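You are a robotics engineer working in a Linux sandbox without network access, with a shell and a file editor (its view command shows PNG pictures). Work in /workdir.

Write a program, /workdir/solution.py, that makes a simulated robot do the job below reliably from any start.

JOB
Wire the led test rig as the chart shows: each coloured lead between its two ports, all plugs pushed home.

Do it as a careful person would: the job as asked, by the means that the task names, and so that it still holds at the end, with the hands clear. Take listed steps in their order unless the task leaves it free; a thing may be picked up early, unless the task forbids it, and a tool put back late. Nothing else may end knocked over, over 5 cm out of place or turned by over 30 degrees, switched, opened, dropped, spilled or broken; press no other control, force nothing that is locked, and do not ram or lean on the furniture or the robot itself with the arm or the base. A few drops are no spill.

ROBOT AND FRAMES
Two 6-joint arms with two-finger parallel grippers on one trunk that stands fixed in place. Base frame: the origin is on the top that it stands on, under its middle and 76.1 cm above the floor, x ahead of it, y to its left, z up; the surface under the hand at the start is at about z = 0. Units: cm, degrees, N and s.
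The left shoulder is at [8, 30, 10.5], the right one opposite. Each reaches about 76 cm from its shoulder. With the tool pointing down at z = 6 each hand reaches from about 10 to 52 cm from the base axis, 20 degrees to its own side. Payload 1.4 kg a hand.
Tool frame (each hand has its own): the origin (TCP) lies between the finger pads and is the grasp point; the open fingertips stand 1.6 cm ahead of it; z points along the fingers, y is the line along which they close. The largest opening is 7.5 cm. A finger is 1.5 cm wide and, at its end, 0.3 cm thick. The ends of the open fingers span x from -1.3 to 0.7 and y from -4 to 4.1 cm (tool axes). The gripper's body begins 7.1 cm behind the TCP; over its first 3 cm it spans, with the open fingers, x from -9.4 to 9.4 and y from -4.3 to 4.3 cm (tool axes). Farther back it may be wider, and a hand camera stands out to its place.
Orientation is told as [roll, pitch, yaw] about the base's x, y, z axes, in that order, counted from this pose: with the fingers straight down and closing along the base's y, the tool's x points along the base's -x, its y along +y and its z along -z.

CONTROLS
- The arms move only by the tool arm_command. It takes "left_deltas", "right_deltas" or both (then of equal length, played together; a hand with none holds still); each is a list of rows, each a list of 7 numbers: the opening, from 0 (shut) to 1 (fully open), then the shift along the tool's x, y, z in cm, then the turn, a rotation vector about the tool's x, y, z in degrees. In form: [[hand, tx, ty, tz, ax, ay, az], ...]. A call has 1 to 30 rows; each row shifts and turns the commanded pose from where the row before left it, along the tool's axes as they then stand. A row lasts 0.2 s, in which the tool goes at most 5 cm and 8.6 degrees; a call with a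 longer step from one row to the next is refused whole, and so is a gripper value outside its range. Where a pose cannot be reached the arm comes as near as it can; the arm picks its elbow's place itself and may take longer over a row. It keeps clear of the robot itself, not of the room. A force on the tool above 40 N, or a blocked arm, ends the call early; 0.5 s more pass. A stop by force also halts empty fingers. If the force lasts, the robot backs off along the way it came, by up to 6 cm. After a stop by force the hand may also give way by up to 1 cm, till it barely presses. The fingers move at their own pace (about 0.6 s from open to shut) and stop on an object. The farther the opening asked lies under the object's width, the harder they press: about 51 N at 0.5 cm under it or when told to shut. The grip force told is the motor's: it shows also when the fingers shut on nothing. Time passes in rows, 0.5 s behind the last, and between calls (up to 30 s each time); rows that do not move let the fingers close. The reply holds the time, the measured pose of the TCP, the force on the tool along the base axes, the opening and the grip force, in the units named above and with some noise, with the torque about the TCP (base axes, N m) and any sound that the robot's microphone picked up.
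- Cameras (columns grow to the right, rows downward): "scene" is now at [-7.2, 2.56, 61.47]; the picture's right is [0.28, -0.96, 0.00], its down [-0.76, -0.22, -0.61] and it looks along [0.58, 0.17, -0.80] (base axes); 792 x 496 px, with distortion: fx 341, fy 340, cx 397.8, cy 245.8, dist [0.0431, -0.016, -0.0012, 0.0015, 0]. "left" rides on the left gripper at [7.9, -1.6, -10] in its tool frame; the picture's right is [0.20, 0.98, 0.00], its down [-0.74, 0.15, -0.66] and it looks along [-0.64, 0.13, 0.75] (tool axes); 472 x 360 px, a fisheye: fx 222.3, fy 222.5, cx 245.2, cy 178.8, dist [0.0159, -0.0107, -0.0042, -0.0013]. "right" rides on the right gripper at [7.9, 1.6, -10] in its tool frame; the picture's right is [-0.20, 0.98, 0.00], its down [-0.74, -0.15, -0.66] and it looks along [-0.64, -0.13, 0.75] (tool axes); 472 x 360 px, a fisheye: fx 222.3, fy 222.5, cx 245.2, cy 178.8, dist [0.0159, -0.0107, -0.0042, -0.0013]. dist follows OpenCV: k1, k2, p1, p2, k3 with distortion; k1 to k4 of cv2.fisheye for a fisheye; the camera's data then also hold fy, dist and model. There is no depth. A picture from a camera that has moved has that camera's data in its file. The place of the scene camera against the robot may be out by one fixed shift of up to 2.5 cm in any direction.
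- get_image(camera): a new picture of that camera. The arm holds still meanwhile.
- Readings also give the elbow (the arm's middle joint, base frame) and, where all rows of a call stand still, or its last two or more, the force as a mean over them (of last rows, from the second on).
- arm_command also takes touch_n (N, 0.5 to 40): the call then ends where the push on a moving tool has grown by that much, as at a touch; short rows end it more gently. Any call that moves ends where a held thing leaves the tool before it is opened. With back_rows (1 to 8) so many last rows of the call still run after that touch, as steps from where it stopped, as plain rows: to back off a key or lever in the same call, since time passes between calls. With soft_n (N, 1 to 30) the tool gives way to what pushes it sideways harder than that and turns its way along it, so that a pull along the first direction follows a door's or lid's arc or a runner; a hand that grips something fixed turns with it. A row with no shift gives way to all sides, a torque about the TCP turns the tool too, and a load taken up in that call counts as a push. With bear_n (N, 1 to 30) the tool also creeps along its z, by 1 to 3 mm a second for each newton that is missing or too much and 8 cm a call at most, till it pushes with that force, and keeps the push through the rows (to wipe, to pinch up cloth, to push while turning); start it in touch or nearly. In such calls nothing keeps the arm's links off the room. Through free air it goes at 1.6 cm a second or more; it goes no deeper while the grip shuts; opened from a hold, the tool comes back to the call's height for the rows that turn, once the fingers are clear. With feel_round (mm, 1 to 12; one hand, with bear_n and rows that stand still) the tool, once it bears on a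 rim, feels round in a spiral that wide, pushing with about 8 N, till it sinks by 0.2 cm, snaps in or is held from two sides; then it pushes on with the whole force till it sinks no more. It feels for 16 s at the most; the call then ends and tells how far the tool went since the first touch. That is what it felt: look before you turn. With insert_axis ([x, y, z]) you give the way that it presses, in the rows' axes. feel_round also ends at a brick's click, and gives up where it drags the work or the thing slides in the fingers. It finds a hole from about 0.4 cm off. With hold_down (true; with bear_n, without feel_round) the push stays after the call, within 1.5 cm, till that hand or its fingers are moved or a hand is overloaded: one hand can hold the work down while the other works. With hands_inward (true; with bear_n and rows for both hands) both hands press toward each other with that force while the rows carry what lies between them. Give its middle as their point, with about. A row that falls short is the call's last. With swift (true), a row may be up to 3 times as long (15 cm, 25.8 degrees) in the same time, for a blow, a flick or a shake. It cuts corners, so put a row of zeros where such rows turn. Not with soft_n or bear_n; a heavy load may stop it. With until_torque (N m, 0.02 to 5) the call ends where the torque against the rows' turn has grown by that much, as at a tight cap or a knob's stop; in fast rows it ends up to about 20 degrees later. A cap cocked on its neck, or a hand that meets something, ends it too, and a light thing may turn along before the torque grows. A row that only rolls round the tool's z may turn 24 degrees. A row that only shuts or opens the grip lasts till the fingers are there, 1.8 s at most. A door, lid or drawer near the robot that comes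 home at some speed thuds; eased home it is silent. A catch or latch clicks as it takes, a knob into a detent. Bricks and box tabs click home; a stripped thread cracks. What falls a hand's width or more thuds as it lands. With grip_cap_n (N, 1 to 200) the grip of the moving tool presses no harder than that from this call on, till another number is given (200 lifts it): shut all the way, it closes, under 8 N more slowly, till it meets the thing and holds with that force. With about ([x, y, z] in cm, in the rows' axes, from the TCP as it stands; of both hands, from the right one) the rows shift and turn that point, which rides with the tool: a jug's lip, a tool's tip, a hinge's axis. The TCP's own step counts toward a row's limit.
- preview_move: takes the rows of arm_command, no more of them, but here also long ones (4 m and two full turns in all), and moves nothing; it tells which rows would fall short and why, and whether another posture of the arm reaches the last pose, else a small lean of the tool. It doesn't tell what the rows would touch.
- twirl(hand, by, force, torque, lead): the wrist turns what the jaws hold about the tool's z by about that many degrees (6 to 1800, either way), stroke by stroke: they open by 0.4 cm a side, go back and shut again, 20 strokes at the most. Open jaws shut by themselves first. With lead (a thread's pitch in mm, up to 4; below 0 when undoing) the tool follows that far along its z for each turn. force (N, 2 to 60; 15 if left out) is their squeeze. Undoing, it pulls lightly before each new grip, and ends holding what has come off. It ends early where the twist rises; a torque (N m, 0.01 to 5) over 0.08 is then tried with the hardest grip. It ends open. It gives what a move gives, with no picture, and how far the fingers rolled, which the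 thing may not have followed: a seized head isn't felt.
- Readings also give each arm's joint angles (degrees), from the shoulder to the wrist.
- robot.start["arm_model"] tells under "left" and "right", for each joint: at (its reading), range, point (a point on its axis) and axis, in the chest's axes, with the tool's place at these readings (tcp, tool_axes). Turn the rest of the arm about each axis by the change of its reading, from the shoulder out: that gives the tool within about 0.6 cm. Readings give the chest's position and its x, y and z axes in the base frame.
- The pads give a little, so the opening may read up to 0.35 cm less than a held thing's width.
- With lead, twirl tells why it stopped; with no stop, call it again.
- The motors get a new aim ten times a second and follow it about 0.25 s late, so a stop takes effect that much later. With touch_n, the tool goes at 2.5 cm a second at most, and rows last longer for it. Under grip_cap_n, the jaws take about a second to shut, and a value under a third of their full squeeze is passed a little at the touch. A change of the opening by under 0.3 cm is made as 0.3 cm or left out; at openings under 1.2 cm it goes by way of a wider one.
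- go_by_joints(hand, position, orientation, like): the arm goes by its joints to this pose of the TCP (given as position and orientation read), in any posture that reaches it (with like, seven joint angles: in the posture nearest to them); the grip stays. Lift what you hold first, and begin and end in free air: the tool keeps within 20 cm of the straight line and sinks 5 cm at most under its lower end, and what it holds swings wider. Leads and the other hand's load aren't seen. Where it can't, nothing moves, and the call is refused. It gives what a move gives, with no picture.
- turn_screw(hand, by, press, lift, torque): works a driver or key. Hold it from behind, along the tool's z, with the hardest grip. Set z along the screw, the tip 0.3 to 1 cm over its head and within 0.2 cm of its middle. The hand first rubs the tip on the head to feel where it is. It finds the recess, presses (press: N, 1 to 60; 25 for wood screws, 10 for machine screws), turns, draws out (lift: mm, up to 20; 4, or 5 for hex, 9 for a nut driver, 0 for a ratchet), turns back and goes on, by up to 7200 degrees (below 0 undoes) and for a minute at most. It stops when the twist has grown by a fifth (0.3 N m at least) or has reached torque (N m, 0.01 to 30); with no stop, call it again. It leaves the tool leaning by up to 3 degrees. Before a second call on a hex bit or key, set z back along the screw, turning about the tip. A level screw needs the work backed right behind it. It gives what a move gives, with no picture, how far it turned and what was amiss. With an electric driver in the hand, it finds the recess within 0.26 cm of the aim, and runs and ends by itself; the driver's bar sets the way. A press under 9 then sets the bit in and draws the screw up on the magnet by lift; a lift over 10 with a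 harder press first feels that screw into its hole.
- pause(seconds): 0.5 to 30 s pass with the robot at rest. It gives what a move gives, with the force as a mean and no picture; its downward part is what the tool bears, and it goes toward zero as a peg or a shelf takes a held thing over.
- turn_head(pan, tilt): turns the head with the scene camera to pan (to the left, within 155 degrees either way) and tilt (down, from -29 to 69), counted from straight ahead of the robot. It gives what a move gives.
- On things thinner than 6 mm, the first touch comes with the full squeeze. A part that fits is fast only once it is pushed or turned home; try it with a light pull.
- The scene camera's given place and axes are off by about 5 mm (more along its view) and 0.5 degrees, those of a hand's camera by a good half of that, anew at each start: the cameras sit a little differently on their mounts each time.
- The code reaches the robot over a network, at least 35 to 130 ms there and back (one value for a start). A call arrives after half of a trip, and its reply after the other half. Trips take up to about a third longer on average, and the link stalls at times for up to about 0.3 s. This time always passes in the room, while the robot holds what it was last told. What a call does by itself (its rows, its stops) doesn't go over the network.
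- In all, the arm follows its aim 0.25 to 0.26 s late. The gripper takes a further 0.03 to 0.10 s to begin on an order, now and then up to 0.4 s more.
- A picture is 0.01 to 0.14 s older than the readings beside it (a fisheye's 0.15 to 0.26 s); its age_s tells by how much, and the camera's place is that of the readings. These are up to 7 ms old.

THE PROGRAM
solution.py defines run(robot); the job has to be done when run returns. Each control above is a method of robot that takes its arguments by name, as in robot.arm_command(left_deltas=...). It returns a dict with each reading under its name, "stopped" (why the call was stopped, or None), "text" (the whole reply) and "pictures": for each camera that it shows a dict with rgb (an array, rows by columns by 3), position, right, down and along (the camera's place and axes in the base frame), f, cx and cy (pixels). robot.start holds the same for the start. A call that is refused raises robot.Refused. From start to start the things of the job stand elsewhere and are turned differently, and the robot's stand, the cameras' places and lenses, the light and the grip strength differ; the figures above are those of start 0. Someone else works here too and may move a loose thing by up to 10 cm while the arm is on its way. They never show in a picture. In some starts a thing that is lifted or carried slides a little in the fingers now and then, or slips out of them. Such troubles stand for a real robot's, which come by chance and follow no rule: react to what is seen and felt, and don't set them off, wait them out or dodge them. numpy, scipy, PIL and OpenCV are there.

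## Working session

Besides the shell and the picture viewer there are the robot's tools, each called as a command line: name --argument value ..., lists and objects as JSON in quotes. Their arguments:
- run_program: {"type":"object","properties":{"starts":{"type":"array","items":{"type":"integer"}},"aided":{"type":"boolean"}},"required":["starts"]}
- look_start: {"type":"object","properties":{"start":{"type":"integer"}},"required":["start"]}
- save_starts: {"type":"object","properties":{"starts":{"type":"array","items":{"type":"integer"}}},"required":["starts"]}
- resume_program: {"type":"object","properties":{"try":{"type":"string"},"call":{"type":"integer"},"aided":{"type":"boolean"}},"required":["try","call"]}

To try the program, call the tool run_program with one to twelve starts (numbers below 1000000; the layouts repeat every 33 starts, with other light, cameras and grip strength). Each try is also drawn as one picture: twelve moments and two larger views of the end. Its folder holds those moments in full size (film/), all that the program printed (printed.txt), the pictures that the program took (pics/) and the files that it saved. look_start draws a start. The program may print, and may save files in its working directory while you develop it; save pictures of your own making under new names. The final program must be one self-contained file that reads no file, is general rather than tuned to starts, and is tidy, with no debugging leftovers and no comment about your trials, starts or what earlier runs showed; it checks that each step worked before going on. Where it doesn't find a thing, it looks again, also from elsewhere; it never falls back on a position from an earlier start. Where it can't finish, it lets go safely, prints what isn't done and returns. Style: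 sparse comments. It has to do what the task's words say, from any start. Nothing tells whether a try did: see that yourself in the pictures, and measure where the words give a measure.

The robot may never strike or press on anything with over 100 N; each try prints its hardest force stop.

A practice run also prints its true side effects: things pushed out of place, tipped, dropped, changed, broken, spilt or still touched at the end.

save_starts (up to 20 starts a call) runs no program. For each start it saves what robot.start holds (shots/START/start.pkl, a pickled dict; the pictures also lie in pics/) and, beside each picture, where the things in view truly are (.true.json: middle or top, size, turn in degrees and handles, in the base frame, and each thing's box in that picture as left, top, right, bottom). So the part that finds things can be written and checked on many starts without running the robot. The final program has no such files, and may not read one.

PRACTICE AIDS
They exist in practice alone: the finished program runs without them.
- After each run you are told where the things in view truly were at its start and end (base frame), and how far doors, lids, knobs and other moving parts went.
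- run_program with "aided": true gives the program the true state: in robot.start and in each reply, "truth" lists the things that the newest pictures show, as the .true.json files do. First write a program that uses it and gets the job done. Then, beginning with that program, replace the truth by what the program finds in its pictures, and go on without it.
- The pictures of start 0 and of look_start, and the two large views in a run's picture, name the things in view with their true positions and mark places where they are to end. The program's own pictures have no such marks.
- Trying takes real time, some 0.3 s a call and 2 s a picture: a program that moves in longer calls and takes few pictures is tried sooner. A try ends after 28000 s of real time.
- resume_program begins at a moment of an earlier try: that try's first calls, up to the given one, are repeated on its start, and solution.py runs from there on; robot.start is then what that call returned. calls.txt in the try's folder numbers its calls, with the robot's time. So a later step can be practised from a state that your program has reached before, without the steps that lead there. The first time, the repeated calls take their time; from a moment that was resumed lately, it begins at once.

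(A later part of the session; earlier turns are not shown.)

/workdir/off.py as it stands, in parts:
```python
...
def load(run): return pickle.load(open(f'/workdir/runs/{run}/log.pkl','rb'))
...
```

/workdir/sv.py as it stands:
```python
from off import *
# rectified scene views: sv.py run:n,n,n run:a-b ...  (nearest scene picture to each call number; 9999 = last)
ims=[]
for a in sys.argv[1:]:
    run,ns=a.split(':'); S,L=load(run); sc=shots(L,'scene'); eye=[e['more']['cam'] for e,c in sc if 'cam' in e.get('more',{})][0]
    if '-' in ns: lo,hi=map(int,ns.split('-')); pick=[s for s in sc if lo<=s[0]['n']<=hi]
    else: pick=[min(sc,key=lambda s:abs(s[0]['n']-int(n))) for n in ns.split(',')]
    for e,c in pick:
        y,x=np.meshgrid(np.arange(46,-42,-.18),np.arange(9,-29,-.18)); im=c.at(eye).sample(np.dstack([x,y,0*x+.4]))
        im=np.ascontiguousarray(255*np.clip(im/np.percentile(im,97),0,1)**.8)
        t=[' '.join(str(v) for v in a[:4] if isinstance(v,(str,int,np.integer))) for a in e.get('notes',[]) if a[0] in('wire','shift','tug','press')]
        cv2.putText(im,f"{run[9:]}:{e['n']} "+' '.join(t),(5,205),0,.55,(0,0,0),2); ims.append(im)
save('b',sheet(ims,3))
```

View /workdir/v/b.png

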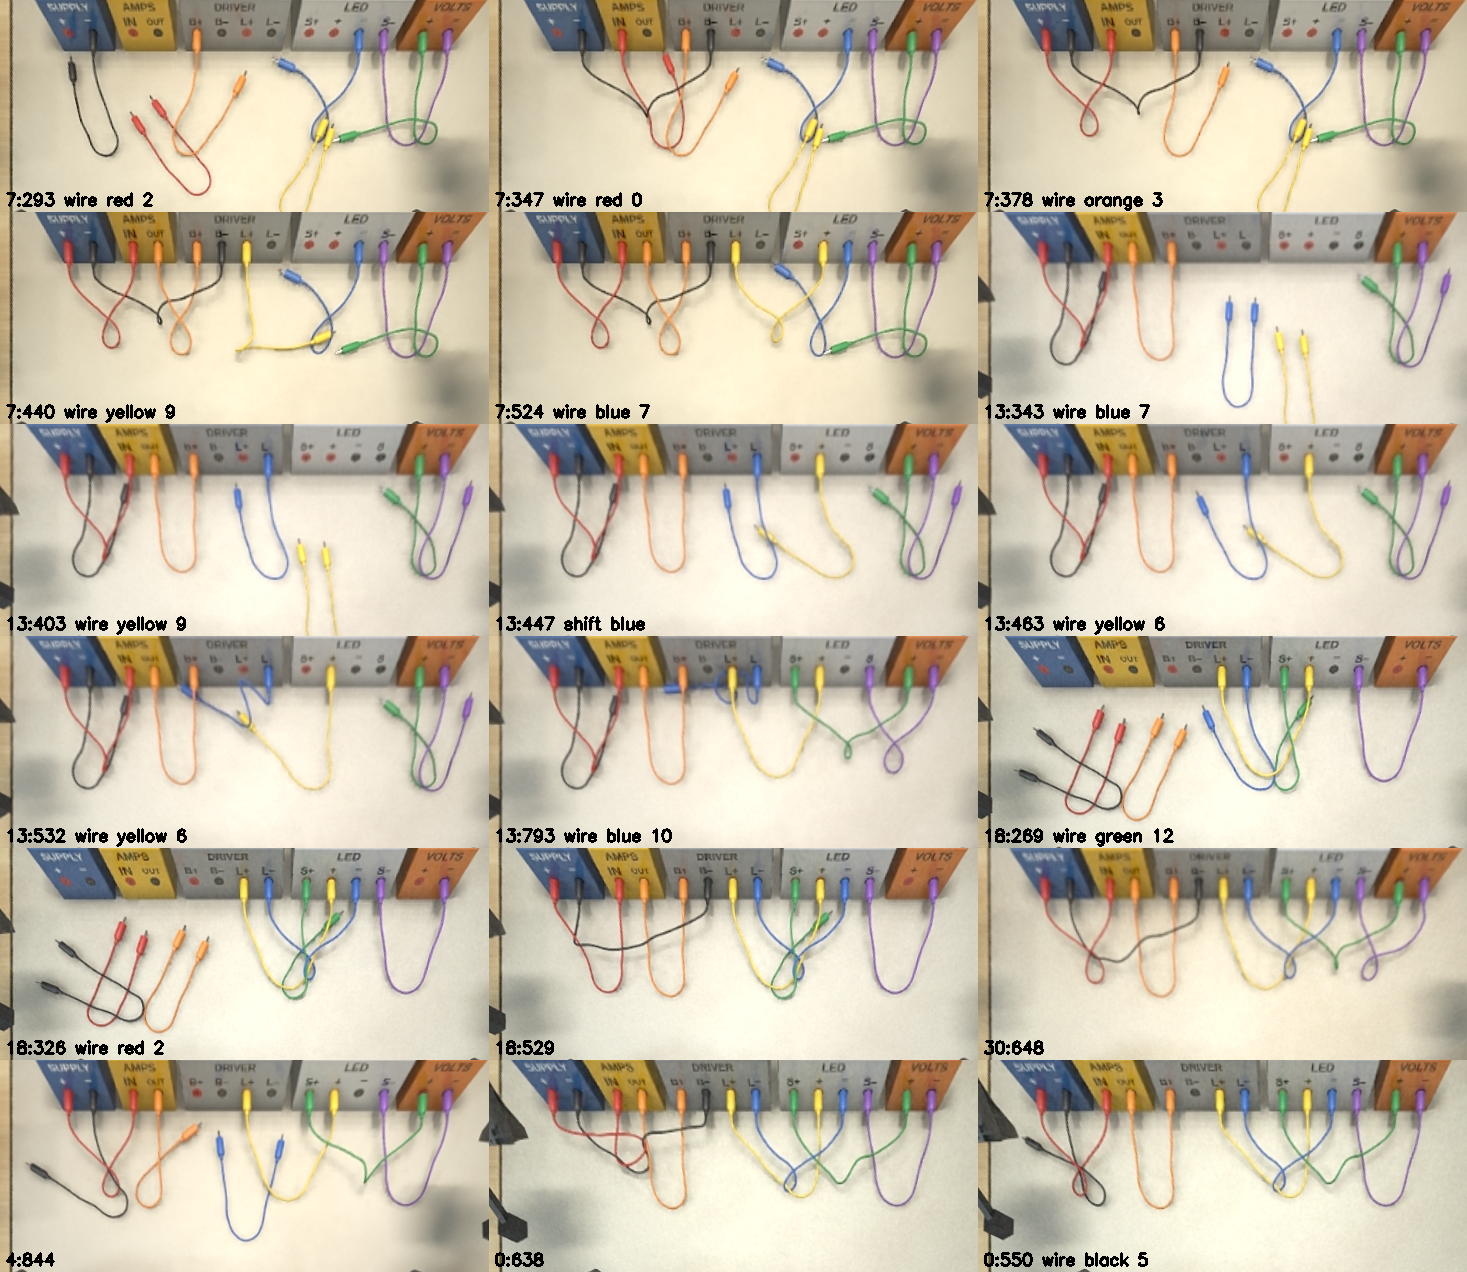

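```bash
cd /workdir
cat > a13.py <<'E'
from off import *
X=[];Y=[];G=[]
for run in sorted(glob.glob('runs/01[56]_start*')):
    S,L=load(run[5:]); last={}; pend=None; done=set()
    for e in L:
        N=e.get('notes',[]); now={a[1]:a[2:] for a in N if a[0]=='loose'}
        if now:
            if pend and pend[0] in now and len(now[pend[0]]) and ok:
                col,A,B,port=pend; B2=now[col][0]; s=np.sign(B[1]-A[1]); dx,dy=-1.5-A[0],PORT_Y[port]-A[1]
                X.append([1,dx,s*dy,s*(A[3]+B[2])/20,B[0]-A[0]]); Y.append([B2[0]-B[0],s*(B2[1]-B[1]),s*B2[2]])
            pend=None; last=now
        for a in N:
            if a[0]=='wire':
                ok=False
                if a[1] not in done and len(last.get(a[1],[]))>=2: pend=(a[1],a[2],max(last[a[1]][:2],key=lambda p:np.linalg.norm(p[:2]-a[2][:2])),a[3])
                done.add(a[1])
            if a[0]=='lead' and a[-1]: ok=True
            if a[0]=='shut' and run>'runs/016' and abs(a[1][4])<3: G.append(a[1][[0,2]])
X,Y=np.array(X),np.array(Y); w=np.linalg.lstsq(X,Y,rcond=None)[0]; print(len(X),'\n',w.T,(Y-X@w).std(0),Y.std(0),X.std(0)); print(np.percentile(G,[5,25,50,75,95],axis=0).T)
S,L=load('016_start13'); print([a for e in L for a in e.get('notes',[]) if a[:2]==('loose','black')][:8])
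E
python3 a13.py | sed 's/array//g;s/  */ /g'
```

```text
43 
 [[-1.41 0.49 0.06 -0.14 -0.18]
 [-0.07 0.15 0.13 0.39 0.29]
 [ 8.27 0.94 -3.85 6.94 4.64]] [ 1.92 1.58 15.5 ] [ 2.57 2.01 35.42] [0. 3.42 7.92 1.91 2.21]
[[ 0.44 0.67 0.82 0.92 1.12]
 [-1.3 -1.16 -1.11 -1.04 -0.93]]
[('loose', 'black', ([ -7.95, 30.65, -14.28, 1.02]), ([ -8.85, 26.19, -12.49, 1. ])), ('loose', 'black', ([-7.52, 30.67, -3.62, 1.07]), ([-6.16, 24.63, -1.54, 1.03])), ('loose', 'black', ([-4.19, 23.33, -7.34, 1. ])), ('loose', 'black', ([-4.2 , 23.34, -6.9 , 1. ])), ('loose', 'black', ([-3.85, 23.35, -9.16, 0.97])), ('loose', 'black', ([-3.83, 23.35, -9.54, 0.97])), ('loose', 'black', ([ -3.63, 23.57, -10.75, 0.76])), ('loose', 'black', ([ -3.62, 23.56, -10.59, 0.77]))]
```

```bash
cd /workdir; cat build.sh; wc -l src/*; cat src/00_head.py src/10_arm.py
```

```text
#!/bin/sh
cd /workdir; if [ -n "$1" ]; then cat src/*.py dbg.py "$@" > solution.py; else cat src/*.py > solution.py; fi; python3 -m py_compile solution.py
python3 lint.py
  121 src/00_head.py
  178 src/10_arm.py
   26 src/20_rig.py
  100 src/30_face.py
  120 src/40_plug.py
   37 src/45_fingers.py
   83 src/50_hand.py
   59 src/55_plan.py
  275 src/60_job.py
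  999 total
"""Wires the LED test rig: every lead between the two ports that the chart gives for its colour.

Lengths are in cm and angles in degrees. The rig frame has its origin on the table, under the middle
of the row of ports; x points into the boxes, y to the left and z up.
"""
import copy
import functools
import itertools

import cv2
import numpy as np
from scipy.spatial.distance import cdist
from scipy.spatial.transform import Rotation

CHART = {"black": (1, 5), "red": (0, 2), "orange": (3, 4), "yellow": (6, 9), "blue": (7, 10), "green": (8, 12), "purple": (11, 13)}
PORT_Y = 32.1 - np.cumsum([0, 4.2, 6.8, 4.2, 6.6, 4.2, 4.2, 4.2, 6.4, 4.2, 4.2, 4.2, 6.6, 4.2])
PORT_Z = 4.0
PORTS = np.c_[0 * PORT_Y, PORT_Y, 0 * PORT_Y + PORT_Z]
PORT_RED = np.array([1, 0, 1, 0, 1, 0, 1, 0, 1, 1, 0, 0, 1, 0], bool)
RING = 0.8
BOX_SIDES = np.array([(34.7, 25.3), (23.7, 14.3), (12.7, -4.7), (-6.3, -23.7), (-25.3, -34.7)])
BOX_HEIGHT = 10.0
HUES = {"black": None, "red": 0, "orange": 26, "yellow": 51, "green": 143, "blue": 223, "purple": 262}
BODY, FRONT, BACK, TIP = 0.64, 1.5, -1.15, 3.0
CABLE = 29.5
TILT = 40
DOWN = np.diag([-1.0, 1.0, -1.0])


def frame(position, rotation=np.eye(3)):
    T = np.eye(4)
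    T[:3, :3], T[:3, 3] = rotation, position
    return T


def turn(vector):
    return Rotation.from_rotvec(vector, degrees=True).as_matrix()


def turn_of(rotation):
    return Rotation.from_matrix(rotation).as_rotvec(degrees=True)


def tool_frame(position, tilt, heading=0.0):
    """The fingers point down, tilted forward by tilt, with the camera behind them."""
    return frame(position, turn([0, 0, heading]) @ turn([0, -tilt, 0]) @ DOWN)


def inv(T):
    return np.linalg.inv(T)


def apply(T, points):
    return np.asarray(points, float) @ T[:3, :3].T + T[:3, 3]


def nudged(T, step):
    """T shifted by step[:3] and turned about its own origin by step[3:], in the outer axes."""
    return frame(T[:3, 3] + step[:3], turn(step[3:]) @ T[:3, :3])


def gap(A, B):
    """The step that takes frame A to frame B."""
    return np.r_[B[:3, 3] - A[:3, 3], turn_of(B[:3, :3] @ A[:3, :3].T)]


def unit(v):
    return v / np.linalg.norm(v, axis=-1, keepdims=True)


def upright(columns):
    u, _, vt = np.linalg.svd(np.array(columns, float).T)
    return u @ vt


def blur(image, sigma):
    return cv2.GaussianBlur(image, (0, 0), sigma)


class Camera:
    """A picture with its lens and its pose T."""

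    def __init__(self, picture):
        self.rgb = np.asarray(picture["rgb"], np.float32)
        self.T = frame(picture["position"], upright([picture[k] for k in ("right", "down", "along")]))
        self.f = np.array([picture["f"], picture["fy"]])
        self.c = np.array([picture["cx"], picture["cy"]])
        self.k = np.array(picture["dist"], float)
        self.fisheye = picture["model"] == "fisheye"

    def at(self, T):
        other = copy.copy(self)
        other.T = T
        return other

    def pixels(self, points):
        q, k = (np.asarray(points, float) - self.T[:3, 3]) @ self.T[:3, :3], self.k
        if self.fisheye:
            r = np.hypot(q[..., 0], q[..., 1]) + 1e-9
            a = np.minimum(np.arctan2(r, q[..., 2]), 1.4)
            s = a * a
            flat = q[..., :2] * (a * (1 + s * (k[0] + s * (k[1] + s * (k[2] + s * k[3])))) / r)[..., None]
        else:
            x, y = q[..., 0] / q[..., 2], q[..., 1] / q[..., 2]
            s = np.minimum(x * x + y * y, 3.0)
            g = 1 + s * (k[0] + s * (k[1] + s * k[4]))
            flat = np.stack([x * g + 2 * k[2] * x * y + k[3] * (s + 2 * x * x),
                             y * g + k[2] * (s + 2 * y * y) + 2 * k[3] * x * y], -1)
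        return flat * self.f + self.c

    def read(self, pixels, image=None):
        """The picture, or another image of its size, at these pixels."""
        p = np.asarray(pixels, np.float32)
        grid = p if p.ndim == 3 else p.reshape(1, -1, 2)
        out = cv2.remap(self.rgb if image is None else image, grid[..., 0], grid[..., 1], cv2.INTER_LINEAR)
        return out.reshape(p.shape[:-1] + out.shape[2:])

    def sample(self, points, image=None):
        return self.read(self.pixels(points), image)


class Link:
    """Passes calls on to the robot and keeps what its microphone has heard."""

    def __init__(self, robot):
        self.robot, self.start, self.sounds = robot, robot.start, []

    def __getattr__(self, name):
        def call(**arguments):
            reply = getattr(self.robot, name)(**arguments)
            self.sounds += [sound for sound in ("snap", "pop") if sound in str(reply.get("heard"))]
            return reply
        return call


class Arm:
    """One arm, steered in joint space so that each joint's friction can be made up for."""

    JOINTS = [0, 1, 3, 4, 5, 6]
    FRICTION = np.array([0.35, 0.9, 0.85, 1.0, 0.7, 0.6])
    STIFFNESS = np.array([80, 80, 80, 10, 10, 10])
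    JITTER = 0.15

    def __init__(self, robot, side):
        self.robot, self.side = robot, side
        self.sign = 1 if side == "left" else -1
        model, chest = robot.start["arm_model"][side], np.array(robot.start["chest position"])
        self.zero, self.limits, points, axes = (np.array(model[k])[self.JOINTS] for k in ("at", "range", "point", "axis"))
        self.points, self.axes = points + chest, unit(axes)
        self.home = frame(model["tcp"] + chest, upright(model["tool_axes"]))
        self.lag = np.array([-self.FRICTION, self.FRICTION])
        self.take(robot.start)
        self.aim = self.q.copy()
        self.mount = inv(self.pose) @ Camera(robot.start["pictures"][side]).T
        self.opening = 0.0 if self.squeeze > 5 else min(self.width, 7.5)
        self.stopped = None

    def take(self, reply):
        rotation = Rotation.from_euler("xyz", reply[self.side + "_orientation"], degrees=True).as_matrix()
        self.q = self.solve(frame(reply[self.side + "_position"], rotation @ DOWN),
                            np.array(reply[self.side + "_joint angles"])[self.JOINTS])
        self.width, self.squeeze = reply[self.side + "_grip_width"], reply[self.side + "_grasp_force"]
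        self.force = np.array(reply[self.side + "_ft_force"])

    def forward(self, q):
        """The tool's frame and its Jacobian, in cm and degrees per degree."""
        R, t, axes, points = np.eye(3), np.zeros(3), [], []
        for axis, point, r in zip(self.axes, self.points, turn(self.axes * (q - self.zero)[:, None])):
            axes.append(R @ axis)
            points.append(R @ point + t)
            t, R = t + R @ (point - r @ point), R @ r
        T = frame(t, R) @ self.home
        return T, np.vstack([np.radians(np.cross(axes, T[:3, 3] - points)).T, np.transpose(axes)])

    def solve(self, T, seed):
        q = np.array(seed, float)
        for _ in range(40):
            now, J = self.forward(q)
            error = gap(now, T)
            if np.abs(error).max() < 1e-3:
                break
            step = np.linalg.solve(J.T @ J + 1e-5 * np.eye(6), J.T @ error)
            q += step * min(1, 20 / np.abs(step).max())
        return q

    def margin(self, T):
        """How many degrees the joints have left at this pose; below zero it is out of reach."""
        q = self.solve(T, self.zero)
        if np.abs(gap(self.forward(q)[0], T)).max() > 0.05:
            return -90.0
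        return min((q - self.limits[:, 0]).min(), (self.limits[:, 1] - q).min())

    @property
    def pose(self):
        return self.forward(self.q)[0]

    def rows(self, aims):
        rows, last = [], self.forward(self.aim)[0]
        for aim in aims:
            aim = np.clip(aim, self.limits[:, 0] + 0.5, self.limits[:, 1] - 0.5)
            step = gap(last, self.forward(aim)[0])
            parts = int(max(np.linalg.norm(step[:3]) / 4.6, np.linalg.norm(step[3:]) / 8.0)) + 1
            for q in np.linspace(self.aim, aim, parts + 1)[1:]:
                T = self.forward(q)[0]
                step = inv(last) @ T
                rows.append([float(v) for v in (self.opening / 7.5, *step[:3, 3], *turn_of(step[:3, :3]))])
                last = T
            self.aim = aim
        return rows

    def play(self, aims, **guard):
        rows = self.rows(aims)
        self.stopped = None
        for first in range(0, len(rows), 30):
            reply = self.robot.arm_command(**{self.side + "_deltas": rows[first:first + 30]}, **guard)
            self.take(reply)
            if reply["stopped"] or "out of reach" in reply["text"]:
                self.stopped = reply["stopped"] or "out of reach"
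                self.aim = self.q.copy()
                break

    def lead(self, direction):
        """How far the aim has to lie from each joint for it to move in this direction, or to rest."""
        return self.lag.mean(0) + np.clip(direction, -1, 1) * (self.lag[1] - self.lag[0]) / 2

    def learn(self, direction):
        for j in np.flatnonzero(np.abs(direction) >= 1):
            way = int(direction[j] > 0)
            seen = np.clip(self.aim[j] - self.q[j], *np.sort(np.sign(direction[j]) * (self.FRICTION[j] + np.array([-0.7, 0.9]))))
            self.lag[way, j] += 0.5 * (seen - self.lag[way, j])

    def strain(self, point, force):
        """How far the aim has to lie from each joint for this point of the tool to press with this force."""
        T, J = self.forward(self.q)
        torque = np.degrees(J[:3].T @ force) + J[3:].T @ np.cross(T[:3, :3] @ point, force)
        return np.degrees(torque / 100 / self.STIFFNESS)

    def line(self, poses, pace):
        """Joint angles along straight lines through the poses, pace cm a row."""
        path, last = [self.q], self.pose
        for T in poses:
            step = gap(last, T)
            n = int(max(np.linalg.norm(step[:3]) / pace, np.linalg.norm(step[3:]) / 6.0)) + 1
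            for i in range(1, n + 1):
                path.append(self.solve(nudged(last, step * i / n), path[-1]))
            last = T

    def aims(self, poses, pace):
        path = self.line(poses, pace)
        way, aims = np.zeros(6), []
        for step, q in zip(np.diff(path, axis=0), path[1:]):
            way = np.clip(way + step / 0.15, -1, 1)
            aims.append(q + self.lead(way))
        return aims

    def move(self, *poses, pace=3.5, **guard):
        aims = self.aims(poses, pace)
        self.play(aims + aims[-1:], **guard)

    def trim(self, target, point, scale):
        """One small correction toward the target, by those joints that gain more than they jitter.

        point is what matters, in the tool's frame; scale holds the errors that count alike."""
        now, J = self.forward(self.q)
        lever = now[:3, :3] @ point
        J = np.vstack([J[:3] + np.radians(np.cross(J[3:].T, lever)).T, J[3:]]) / scale[:, None]
        error = gap(now @ frame(point), target @ frame(point)) / scale
        best = (error @ error, np.zeros(6))
        for used in itertools.product([0, 1], repeat=6):
            A = J * used
            step = np.linalg.solve(A.T @ A + 0.05 * np.eye(6), A.T @ error)
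            cost = np.sum((error - A @ step) ** 2) + 0.05 * step @ step + 0.5 * self.JITTER ** 2 * np.sum(A * A)
            if cost < best[0] or not best[1].any():
                best = (cost, step)
        way = np.sign(best[1].round(3))
        self.play([self.q + best[1] + self.lead(way)] * 2)
        self.learn(way)

    def miss(self, target, point, scale):
        return np.abs(gap(self.pose @ frame(point), target @ frame(point)) / scale).max()

    def settle(self, target, point, scale, tries=4):
        for _ in range(tries):
            if self.miss(target, point, scale) < 1:
                break
            self.trim(target, point, scale)

    def sync(self):
        """Makes the robot's commanded pose known."""
        T = self.forward(self.aim)[0]
        rpy = Rotation.from_matrix(T[:3, :3] @ DOWN).as_euler("xyz", degrees=True)
        self.take(self.robot.go_by_joints(hand=self.side, position=T[:3, 3].tolist(), orientation=rpy.tolist()))

    def grip(self, opening):
        self.opening = opening
        self.play([self.aim] * 2)
```

```bash
cd /workdir; cat src/20_rig.py src/30_face.py
```

```text
def ring_maps(image):
    """How much each place of a picture with 0.2 cm cells looks like a black ring, and like a red one."""
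    light = np.log(image + 8)
    spots = blur(light, 2) - blur(light, 5)
    dark, red = np.clip(-spots[..., 1], -0.3, 0.3), np.clip(spots[..., 0] - spots[..., 1], -0.25, 0.25)
    return dark - np.abs(red), dark + 2 * red


def find_rig(camera):
    """The rig's frame from the scene picture, by the pattern of its ports, and how clear that was."""
    cell = 0.2
    x, y = np.meshgrid(np.arange(30, 60, cell), np.arange(-55, 55, cell), indexing="ij")
    maps = ring_maps(camera.sample(np.dstack([x, y, 0 * x + PORT_Z])))
    best = (-np.inf, None)
    for yaw in np.arange(-12, 12.1, 0.5):
        score = 0
        for offset, is_red in zip(np.outer(PORT_Y, turn([0, 0, yaw])[:2, 1]) / cell, PORT_RED):
            shift = np.float32([[1, 0, offset[1]], [0, 1, offset[0]]])
            score = score + cv2.warpAffine(maps[int(is_red)], shift, x.shape[::-1],
                                           flags=cv2.WARP_INVERSE_MAP | cv2.INTER_LINEAR)
        i = np.unravel_index(score.argmax(), score.shape)
        if score[i] > best[0]:
            best = (score[i], frame([x[i], y[i], 0], turn([0, 0, yaw])))
    return best[1], best[0]




def slide(eye, points):
    """How points of the face shift in y and z, per cm and degree that the camera is nudged."""
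    ray = points - eye
    v = np.stack([np.broadcast_to(e, ray.shape) for e in np.eye(3)] + [np.radians(np.cross(e, ray)) for e in np.eye(3)], -1)
    return v[..., 1:, :] - (ray[..., 1:] / ray[..., :1])[..., None] * v[..., :1, :]


def search_ports(camera, spread):
    """A rough pose of a hand camera, from the row of red and black rings alone."""
    cell, rng = 0.2, np.random.default_rng(0)
    y, z = np.meshgrid(np.arange(-45, 45, cell), np.arange(-6, 14, cell))
    for scale in (1, 0.3):
        maps = ring_maps(camera.sample(np.dstack([0 * y, y, z])))
        seen = np.flatnonzero(np.abs(PORT_Y - camera.T[1, 3]) < -1.1 * camera.T[0, 3])
        shift = slide(camera.T[:3, 3], PORTS)
        steps = rng.normal(size=(150000, 6)) * scale
        for jitter in (0.2, 0.1, 0.05, 0.02):
            score = -0.02 * np.sum(steps ** 2, 1)
            for i in seen:
                u, v = np.rint((PORTS[i, 1:] - steps * spread @ shift[i].T - [y[0, 0], z[0, 0]]) / cell).astype(int).T
                score += maps[int(PORT_RED[i])][v.clip(0, y.shape[0] - 1), u.clip(0, y.shape[1] - 1)]
            best = steps[np.argsort(-score)[:200]]
            steps = np.vstack([best, np.repeat(best, 100, 0) + rng.normal(size=(20000, 6)) * jitter * scale])
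        camera = camera.at(nudged(camera.T, best[0] * spread))
    return camera


def match(patch, window):
    """The patch's offset from the window's middle in rows and columns, and the share of the contrast that it explains."""
    fit = spread = 0
    for want, have in zip(cv2.split(patch), cv2.split(window - window.mean((0, 1)))):
        want, flat = want - want.mean(), np.ones_like(want)
        fit = fit + cv2.matchTemplate(have, want, cv2.TM_CCORR) ** 2 / (np.sum(want * want) + 1)
        spread = spread + cv2.matchTemplate(have * have, flat, cv2.TM_CCORR) - cv2.matchTemplate(have, flat, cv2.TM_CCORR) ** 2 / flat.size
    share = fit / (spread + 4 * patch.size)
    peak = np.unravel_index(share.argmax(), share.shape)
    offset = np.zeros(2)
    for axis, (line, i) in enumerate(zip((share[:, peak[1]], share[peak[0]]), peak)):
        if 0 < i < len(line) - 1:
            offset[axis] = i - len(line) // 2 + (line[i - 1] - line[i + 1]) / (2 * (line[i - 1] - 2 * line[i] + line[i + 1]) - 1e-9)
        elif len(line) > 1:
            return offset, 0.0
    return offset, share[peak]


class Face:
    """The front of the boxes as a flat picture, against which a hand camera finds its own pose.

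    A mark is a patch of it: y, z, half its width and height, and whether it tells y and z."""

    CELL = 0.1
    Y, Z = np.arange(39, -39, -CELL), np.arange(12.5, -3.5, -CELL)

    def __init__(self):
        y, z = np.meshgrid(self.Y, self.Z)
        self.points = np.dstack([0 * y, y, z])
        ring = RING - np.hypot(np.abs(y[..., None] - PORT_Y).min(-1), z - PORT_Z)
        box = np.max([np.minimum(left - y, y - right) for left, right in BOX_SIDES], 0)
        shape = sum(np.clip(d / self.CELL + 0.5, 0, 1) for d in (ring, box))
        self.picture = blur(np.float32(np.dstack([100 * shape] * 3)), 0.8)
        self.rings = [(y, PORT_Z, 1.1, 1.1, 1, 1) for y in PORT_Y]
        self.marks = [(y, z, 0.4, 0.8, 1, 0) for y in BOX_SIDES.ravel() for z in (1.4, 3.1, 4.8, 6.5, 8.2)]

    def learn(self, cameras):
        """Takes each stretch of the face, with its lettering, from the picture that sees it most squarely."""
        shares = np.array([np.exp(-np.abs(self.Y - c.T[1, 3]) / 0.7) for c in cameras])
        self.picture = blur(np.float32(sum(c.sample(self.points) * s[:, None] for c, s in zip(cameras, shares / shares.sum(0)))), 0.7)
        self.marks = [(y, PORT_Z + 2.1, 1.6, 1.0, 1, 1) for y in PORT_Y] + [(y, 0.1, 1.2, 0.4, 0, 1) for y in PORT_Y]
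        self.marks += [(y + d, PORT_Z + 4.5, 1.2, 0.8, 1, 1) for y in BOX_SIDES.mean(1) for d in (-2, 0, 2)]

    def offsets(self, camera, reach, hidden):
        """Each mark that is seen: its place, how far off it shows in y and z, and how sure that is."""
        seen, eye, found = blur(camera.sample(self.points), 0.7), camera.T[:3, 3], []
        for y, z, wide, high, tells_y, tells_z in [m for i, m in enumerate(self.rings) if i not in hidden] + self.marks:
            ray = np.array([0, y, z]) - eye
            blurred = np.linalg.norm(ray) / unit(ray)[0] / camera.f[0]
            if unit(ray)[0] > 0.45:
                u, v, w, h, a, b = np.rint(np.array([self.Y[0] - y, self.Z[0] - z, wide, high, reach * tells_y, reach * tells_z]) / self.CELL).astype(int)
                offset, share = match(self.picture[v - h:v + h + 1, u - w:u + w + 1], seen[v - h - b:v + h + b + 1, u - w - a:u + w + a + 1])
                if share > 0.6:
                    doubt = (blurred * (0.15 + 1.0 * (1 - share)) + 0.005) * (1 if tells_y and tells_z else 3)
                    found.append([0, y, z, *(-offset[::-1] * self.CELL), tells_y / doubt, tells_z / doubt])
        return np.split(np.reshape(found, (-1, 7)), [3, 5], 1)

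    def align(self, camera, prior, spread, hidden=(), reaches=(1.5, 0.5, 0.3)):
        """The camera where its picture fits the face, the covariance of its pose, and how many marks agree."""
        for reach in reaches:
            points, offsets, sureness = self.offsets(camera, reach, hidden)
            A, step = slide(camera.T[:3, 3], points), np.zeros(6)
            for slack in reach * 0.6 ** np.arange(12):
                misses = offsets + A @ step
                weights = sureness ** 2 / (1 + (slack * sureness) ** 2)
                weights /= (1 + np.sum(weights * misses ** 2, 1, keepdims=True) / 9) ** 2
                H = np.einsum("nia,ni,nib->ab", A, weights, A) + np.diag(spread ** -2.0)
                step = np.linalg.solve(H, gap(camera.T, prior) / spread ** 2 - np.einsum("nia,ni->a", A, weights * offsets))
            camera = camera.at(nudged(camera.T, step))
        self.debug = points, misses, sureness
        return camera, np.linalg.inv(H), int(np.sum((np.abs(misses * sureness).max(1) < 3) & (sureness.min(1) > 0)))
```

```bash
cd /workdir; cat src/40_plug.py src/45_fingers.py src/50_hand.py src/55_plan.py
```

```text
def tones(camera):
    """Hue, saturation and value of each pixel, with the bare table as white."""
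    x, y = np.meshgrid(np.arange(-25, -1, 0.5), np.arange(-36, 36, 0.5))
    table = camera.sample(np.dstack([x, y, 0 * x])).reshape(-1, 3)
    white = np.median(table[table.min(1) >= 0.7 * np.percentile(table.min(1), 99)], 0) + 1
    return cv2.split(cv2.cvtColor(blur(camera.rgb, 0.6) / white, cv2.COLOR_RGB2HSV))


def bareness(camera):
    _, saturation, value = tones(camera)
    return np.clip((0.4 - saturation) / 0.15, 0, 1) * np.clip((value - 0.35) / 0.2, 0, 1)


def likeness(camera, colour):
    """For each pixel, how much it looks like a lead of this colour."""
    hue, saturation, value = tones(camera)
    if HUES[colour] is None:
        return np.clip(np.log(0.8 / (value + 0.02)) / 1.5, 0, 1.3) * np.clip((0.6 - saturation * value / (value + 0.05)) / 0.25, 0, 1)
    off = (hue - HUES[colour] + 180) % 360 - 180
    return np.clip(saturation * value / (value + 0.05) / 0.6, 0, 1.2) * np.exp(-(off / 15) ** 4)


def plug_axis(plugs):
    """A plug is told as x, y, z of its body's middle, its heading and its rise."""
    heading, rise = np.radians(plugs[..., 3]), np.radians(plugs[..., 4])
    return np.stack([np.cos(heading) * np.cos(rise), np.sin(heading) * np.cos(rise), np.sin(rise)], -1)


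def outline(eye, plugs):
    """Points round the outline of each plug's body as seen from behind, and the outward directions there."""
    centre, axis = plugs[:, None, :3], plug_axis(plugs)[:, None]
    toward = eye - centre
    toward = toward - np.sum(toward * axis, -1, keepdims=True) * axis
    distance = np.linalg.norm(toward, axis=-1, keepdims=True)
    edge = np.arccos(np.minimum(BODY / distance, 0.95))
    front, rear, side = np.linspace(-0.75, 0.75, 6), np.array([-0.8, -0.6, -0.4, 0.4, 0.6, 0.8]), np.repeat([-1, 1], 5)
    angle = np.concatenate([edge * side[:, None], edge * front[:, None], np.pi + (np.pi - edge) * rear[:, None]], 1)
    along = np.r_[np.tile(np.linspace(BACK + 0.2, FRONT - 0.2, 5), 2), FRONT + 0 * front, BACK + 0 * rear][:, None]
    radial = np.cos(angle) * toward / distance + np.sin(angle) * np.cross(axis, toward / distance)
    points = centre + along * axis + BODY * radial
    tangent = np.where((np.arange(len(along)) < len(side))[:, None], axis, np.cross(axis, radial))
    outward = unit(np.cross(tangent, points - eye))
    return points, outward * np.sign(np.sum(outward * (points - centre), -1, keepdims=True))


def contrast(camera, like, plugs, reach=1.2):
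    """How clearly the likeness falls off across each point of the outlines."""
    points, outward = outline(camera.T[:3, 3], plugs)
    step = outward * np.linalg.norm(points - camera.T[:3, 3], axis=-1, keepdims=True) * reach / camera.f[0]
    return camera.sample(points - step, like) - camera.sample(points + step, like)


def climb(score, starts, spread, rounds=7):
    """The best place near the starts, by ever finer random steps."""
    rng = np.random.default_rng(0)
    best = np.atleast_2d(starts)
    for n in range(rounds):
        tried = np.vstack([best, best[rng.integers(len(best), size=500)] + rng.normal(size=(500, len(spread))) * spread * 0.62 ** n])
        scores = score(tried, n)
        best = tried[np.argsort(-scores)[:12]]
    return best.mean(0), scores.max()


def lying(plugs):
    """The plugs at the height that the table gives them at their rise."""
    plugs = np.array(plugs, float)
    plugs[..., 2] = BODY + FRONT * np.abs(plug_axis(plugs)[..., 2])
    return plugs


def fit_plug(camera, like, guess, doubt):
    """The plug on the table near the guess whose outline fits the picture best, and how well it fits."""
    def score(plugs, n):
        far = np.sum(((plugs - guess) / (doubt + 1e-9)) ** 2, 1)
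        return contrast(camera, like, lying(plugs), max(3.0 * 0.7 ** n, 1.0)).mean(1) - 0.01 * far
    plug, clear = climb(score, guess, doubt)
    return lying(plug), clear


def along_plug(plugs, distances):
    return plugs[:, None, :3] + np.array(distances)[:, None] * plug_axis(plugs)[:, None]


def find_plugs(camera, colour):
    """The plugs of this colour that lie on the table, the clearest first, each with how clear it is."""
    like, bare = likeness(camera, colour), bareness(camera)
    around = np.array([[2.2 * np.cos(a), 2.2 * np.sin(a), -BODY] for a in np.radians(np.arange(0, 360, 15))])

    def score(plugs, n):
        def mean(distances):
            return np.minimum(camera.sample(along_plug(plugs, distances), like), 0.8).mean(1)
        edges = np.minimum(contrast(camera, like, plugs, max(2.0 * 0.8 ** n, 1.2)), 0.5)
        return (edges.mean(1) + 0.5 * np.min([part.mean(1) for part in np.split(edges, [5, 10, 16], 1)], 0)
                + 0.3 * mean([-0.8, 0, 0.8]) + 0.3 * mean([-1.9, -2.4, -2.9]) - 0.3 * mean([2.0, 2.6, 3.2]))

    x, y = np.meshgrid(np.arange(-31, -0.5, 0.2), np.arange(-52, 52, 0.2))
    solid = cv2.morphologyEx(camera.sample(np.dstack([x, y, 0 * x + BODY]), like), cv2.MORPH_OPEN, np.ones((4, 4)))
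    solid = blur(solid - cv2.morphologyEx(solid, cv2.MORPH_OPEN, np.ones((15, 15))), 2)
    peaks = np.argwhere((solid == cv2.dilate(solid, np.ones((7, 7)))) & (solid > 0.25))
    found = []
    for i, j in sorted(peaks, key=lambda p: -solid[tuple(p)])[:30]:
        starts = np.array([[x[i, j], y[i, j], BODY, heading, 0] for heading in range(-180, 180, 15)])
        found.append(climb(score, starts, np.array([0.5, 0.5, 0, 10, 0]), 5))
    plugs = []
    for plug, clear in sorted(found, key=lambda f: -f[1]):
        clear -= max(0.5 - camera.sample(plug[:3] + around, bare).mean(), 0)
        if clear > 0.6 and along_plug(plug[None], [BACK, TIP])[..., 0].max() < 0.8 and all(np.linalg.norm(plug[:2] - other[:2]) > 1.2 for other, _ in plugs):
            plugs.append((plug, clear))
    return sorted(plugs, key=lambda f: -f[1])


def plug_frame(plug):
    return frame(plug[:3], turn([0, 0, plug[3]]) @ turn([0, -plug[4], 0]))


def plug_of(T):
    x, y, z = T[:3, 0]
    return np.r_[T[:3, 3], np.degrees([np.arctan2(y, x), np.arcsin(z)])]


OUTER_EDGE = np.array([(0.77, 5.7, -4.27), (0.81, 4.41, -1.21), (0.59, 4.08, 1.73)])
INNER_EDGE = np.array([(-2.55, 3.75, -1.27), (-0.77, 3.75, 1.06), (0.03, 3.75, 1.73)])
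OPENING = 2.4
HAND_LINES = np.array([[(-0.8, 1.5, 1.1), (-5.4, 1.8, -5)], [(-0.8, 0, 1.1), (-5.4, 0, -5)], [(0.6, 1.5, 1.7), (0.8, 1.9, -1.2)],
                       [(0.8, 1.9, -1.2), (0.8, 4.3, -7.1)], [(-9.4, 4.3, -7.1), (9.4, 4.3, -7.1)]])
HAND_POINTS = np.vstack([np.linspace(a, b, 15) * [1, side, 1] for a, b in HAND_LINES for side in (1, -1)])


def clearance(tool, filled):
    """How much room the gripper leaves to the boxes and to the plugs in them, on its way down to this pose."""
    x, y, z = apply(tool, HAND_POINTS).T
    room = np.max([-x, z - BOX_HEIGHT, np.abs(y) - BOX_SIDES.max()], 0)
    for port in filled:
        room = np.minimum(room, np.maximum(np.hypot(np.minimum(x + 3.1, 0), y - PORT_Y[port]), z - PORT_Z) - BODY)
    return room.min()


def finger_fit(cameras, shifts, reach):
    """How well the edges of the open fingers show, with the cameras shifted so in the tool's frame."""
    total = 0
    for edge, out in ((OUTER_EDGE, 1), (INNER_EDGE, -1)):
        line = np.vstack([np.linspace(a, b, 6) for a, b in zip(edge, edge[1:])])
        for side in (1, -1):
            points, step = line * [1, side, 1] - shifts[:, None], np.array([0, out * side * reach, 0])
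            for camera in cameras:
                light = blur(camera.rgb.mean(2), 0.6)
                inner, outer = camera.sample(points - step, light), camera.sample(points + step, light)
                total = total + (outer - inner).mean(1) / light.std()
    return total / len(cameras) / 4


def true_mount(cameras):
    """Where a hand camera sits in the tool's frame, from pictures of its open fingers."""
    shift, clear = climb(lambda shifts, n: finger_fit(cameras, shifts, max(0.3 * 0.7 ** n, 0.06)), np.zeros(3), np.full(3, 0.3), 9)
    return frame(shift) @ cameras[0].T, clear


class Hand:
    """An arm with its camera. Its poses are true ones in the rig frame: level at the working tilt, x ahead.

    The readings are off by what each joint is off; that is learned from every look at the boxes."""

    LEVEL = inv(tool_frame([0, 0, 0], TILT))
    DOUBT = np.r_[0.7, 0.7, 0.7, 3, 3, 3, 1.5, 1.5, 0.3, 0.4, 0.3, 0.3, 0.3]
    NOISE = np.r_[0.2, 0.12, 0.12, 0.3, 0.5, 0.5]

    def __init__(self, arm, rig, face):
        self.arm, self.rig, self.face = arm, rig, face
        self.mount = inv(self.LEVEL) @ arm.mount
        self.normal, self.sum = np.diag(self.DOUBT ** -2.0), np.zeros(len(self.DOUBT))
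        self.last = (arm.q, np.zeros(6))
        self.marks = 0

    def causes(self, q):
        """How joint offsets, the rig's true place and the camera's seat show in the tool's pose."""
        T, J = self.arm.forward(q)
        A = np.c_[J, np.zeros((6, 7))]
        A[:3, 6:9], A[5, 9], A[:3, 10:] = np.eye(3), 1, T[:3, :3]
        A[:3, 9] = np.radians(np.cross([0, 0, 1], T[:3, 3] - self.rig[:3, 3]))
        return A

    def error(self, q):
        recent = self.last[1] * np.exp(-np.sum((q - self.last[0]) ** 2) / 25 ** 2)
        return self.causes(q) @ np.linalg.solve(self.normal, self.sum) + recent

    @property
    def pose(self):
        return inv(self.rig) @ nudged(self.arm.pose, self.error(self.arm.q)) @ self.LEVEL

    def reading(self, pose):
        """The tool's pose as it will be read when the hand is at this one."""
        T = self.rig @ pose @ inv(self.LEVEL)
        return nudged(T, -self.error(self.arm.solve(T, self.arm.zero)))

    def go(self, *poses, **how):
        self.arm.move(*map(self.reading, poses), **how)

    def reaches(self, *poses):
        return min(self.arm.margin(self.reading(pose)) for pose in poses)

    def hides(self, eye, point):
        """Whether the gripper, its camera or the shoulder stands on the line from the eye to the point."""
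        parts = np.vstack([apply(self.pose @ inv(self.LEVEL), [[0, 0, -2], [0, 0, -9], [5, 0, -9], [9, 0, -10]]),
                           apply(inv(self.rig), self.arm.points[1] * [1, 1, 0.6])]) - eye
        sizes = np.array([3, 6, 4, 4, 12])
        return np.any((np.linalg.norm(np.cross(parts, unit(point - eye)), axis=1) < sizes) & (np.linalg.norm(parts, axis=1) > 2 * sizes))

    def snap(self):
        side = self.arm.side
        return Camera(self.arm.robot.get_image(camera=side)["pictures"][side]).at(self.pose @ self.mount)

    def seat(self, cameras):
        """Finds how the camera sits on the hand, from pictures of the open fingers."""
        self.mount = inv(self.LEVEL) @ true_mount([c.at(self.arm.mount) for c in cameras])[0]

    def correct(self, camera, q):
        """Learns from a picture whose true pose is known, taken at these joint angles."""
        A = self.causes(q)
        error = gap(self.arm.forward(q)[0], self.rig @ camera.T @ inv(self.mount) @ inv(self.LEVEL))
        weighed = A.T / self.NOISE ** 2 * (1 if np.abs(q - self.last[0]).max() > 3 or not self.sum.any() else 0.1)
        self.normal, self.sum = self.normal + weighed @ A, self.sum + weighed @ error
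        self.last = (q, error - A @ np.linalg.solve(self.normal, self.sum))

    def look(self, hidden=()):
        """A new picture, placed by the boxes if enough marks on them agree."""
        guess, spread = self.snap(), np.array([0.7, 0.7, 0.7, 1.5, 1.5, 1.5])
        best = (0, guess)
        for y, z in ((0, 0), (1.5, 0), (-1.5, 0), (0, 1.5), (0, -1.5)):
            camera, _, marks = self.face.align(guess.at(frame([0, y, z]) @ guess.T), guess.T, spread, hidden)
            step = np.abs(gap(guess.T @ inv(self.mount), camera.T @ inv(self.mount)))
            if marks > max(best[0], 4) and step[:3].max() < 2.2 and step[3:].max() < 6:
                best = (marks, camera)
            if best[0] >= 8:
                break
        self.marks, camera = best
        if self.marks:
            self.correct(camera, self.arm.q)
        return camera


def seated(port):
    return (-FRONT, PORT_Y[port], PORT_Z, 0, 0)


def is_loose(plug):
    return plug[2] < PORT_Z


@functools.lru_cache(None)
def course(ends):
    """Where a lead between these plugs comes to lie, seen from above."""
    plugs = np.array([ends[0], ends[-1]])
    a, d = along_plug(plugs, [-2.3])[:, 0, :2]
    b, c = [a, d] - plug_axis(plugs)[:, :2] * np.sqrt(max(CABLE ** 2 - (a - d) @ (a - d), 1)) / 1.65
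    t = np.linspace(0, 1, 30)[:, None]
    return np.vstack([plugs[0, :2], (1 - t) ** 3 * a + 3 * t * (1 - t) * ((1 - t) * b + t * c) + t ** 3 * d, plugs[1, :2]])


def cover(curve, plug):
    """How likely a cable that is laid along the curve is to end up on top of the plug, if that is loose."""
    body = along_plug(np.array([plug]), [-1.2, 0, 1.2])[0, :, :2]
    return np.exp(-cdist(curve, body, "sqeuclidean").min() / 4) * is_loose(plug)


@functools.lru_cache(None)
def hindrance(top, under):
    """How much the lead that was moved last and another one are in the way of each other's loose plugs."""
    if under == top:
        return cover(course(top)[:12], top[-1])
    crossed = any(map(is_loose, under)) and cdist(course(top), course(under)).min() < 1
    return sum(cover(course(top), plug) for plug in under) + cover(course(under), top[-1]) + 0.2 * crossed


@functools.lru_cache(None)
def outcome(ends, end, port):
    """The ends of a lead once this end is in this port; a loose other end is drawn along."""
    advance = 0.4 * (-FRONT - ends[end][0])
    return (seated(port), *[(max(min(plug[0] + advance, -TIP), plug[0]), *plug[1:]) for i, plug in enumerate(ends) if i != end])


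def plan(leads, filled):
    """An order for the loose plugs that buries few of them: each with its colour, its port and the leads after it."""
    beam = [(0, leads, set(filled), [])]
    while True:
        grown = {}
        for cost, before, taken, steps in beam:
            for colour, ends in before.items():
                for end, port in itertools.product(range(len(ends)), set(CHART[colour]) - taken):
                    if is_loose(ends[end]):
                        after = {**before, colour: outcome(ends, end, port)}
                        total = cost + sum(hindrance(after[colour], other) for other in after.values())
                        total += 0.005 * abs(ends[end][1] - PORT_Y[port])
                        if total < grown.get(tuple(after.values()), [np.inf])[0]:
                            grown[tuple(after.values())] = (total, after, taken | {port}, steps + [(colour, ends[end], port, after)])
        if not grown:
            return beam[0][3]
        beam = sorted(grown.values(), key=lambda state: state[0])[:400]
```

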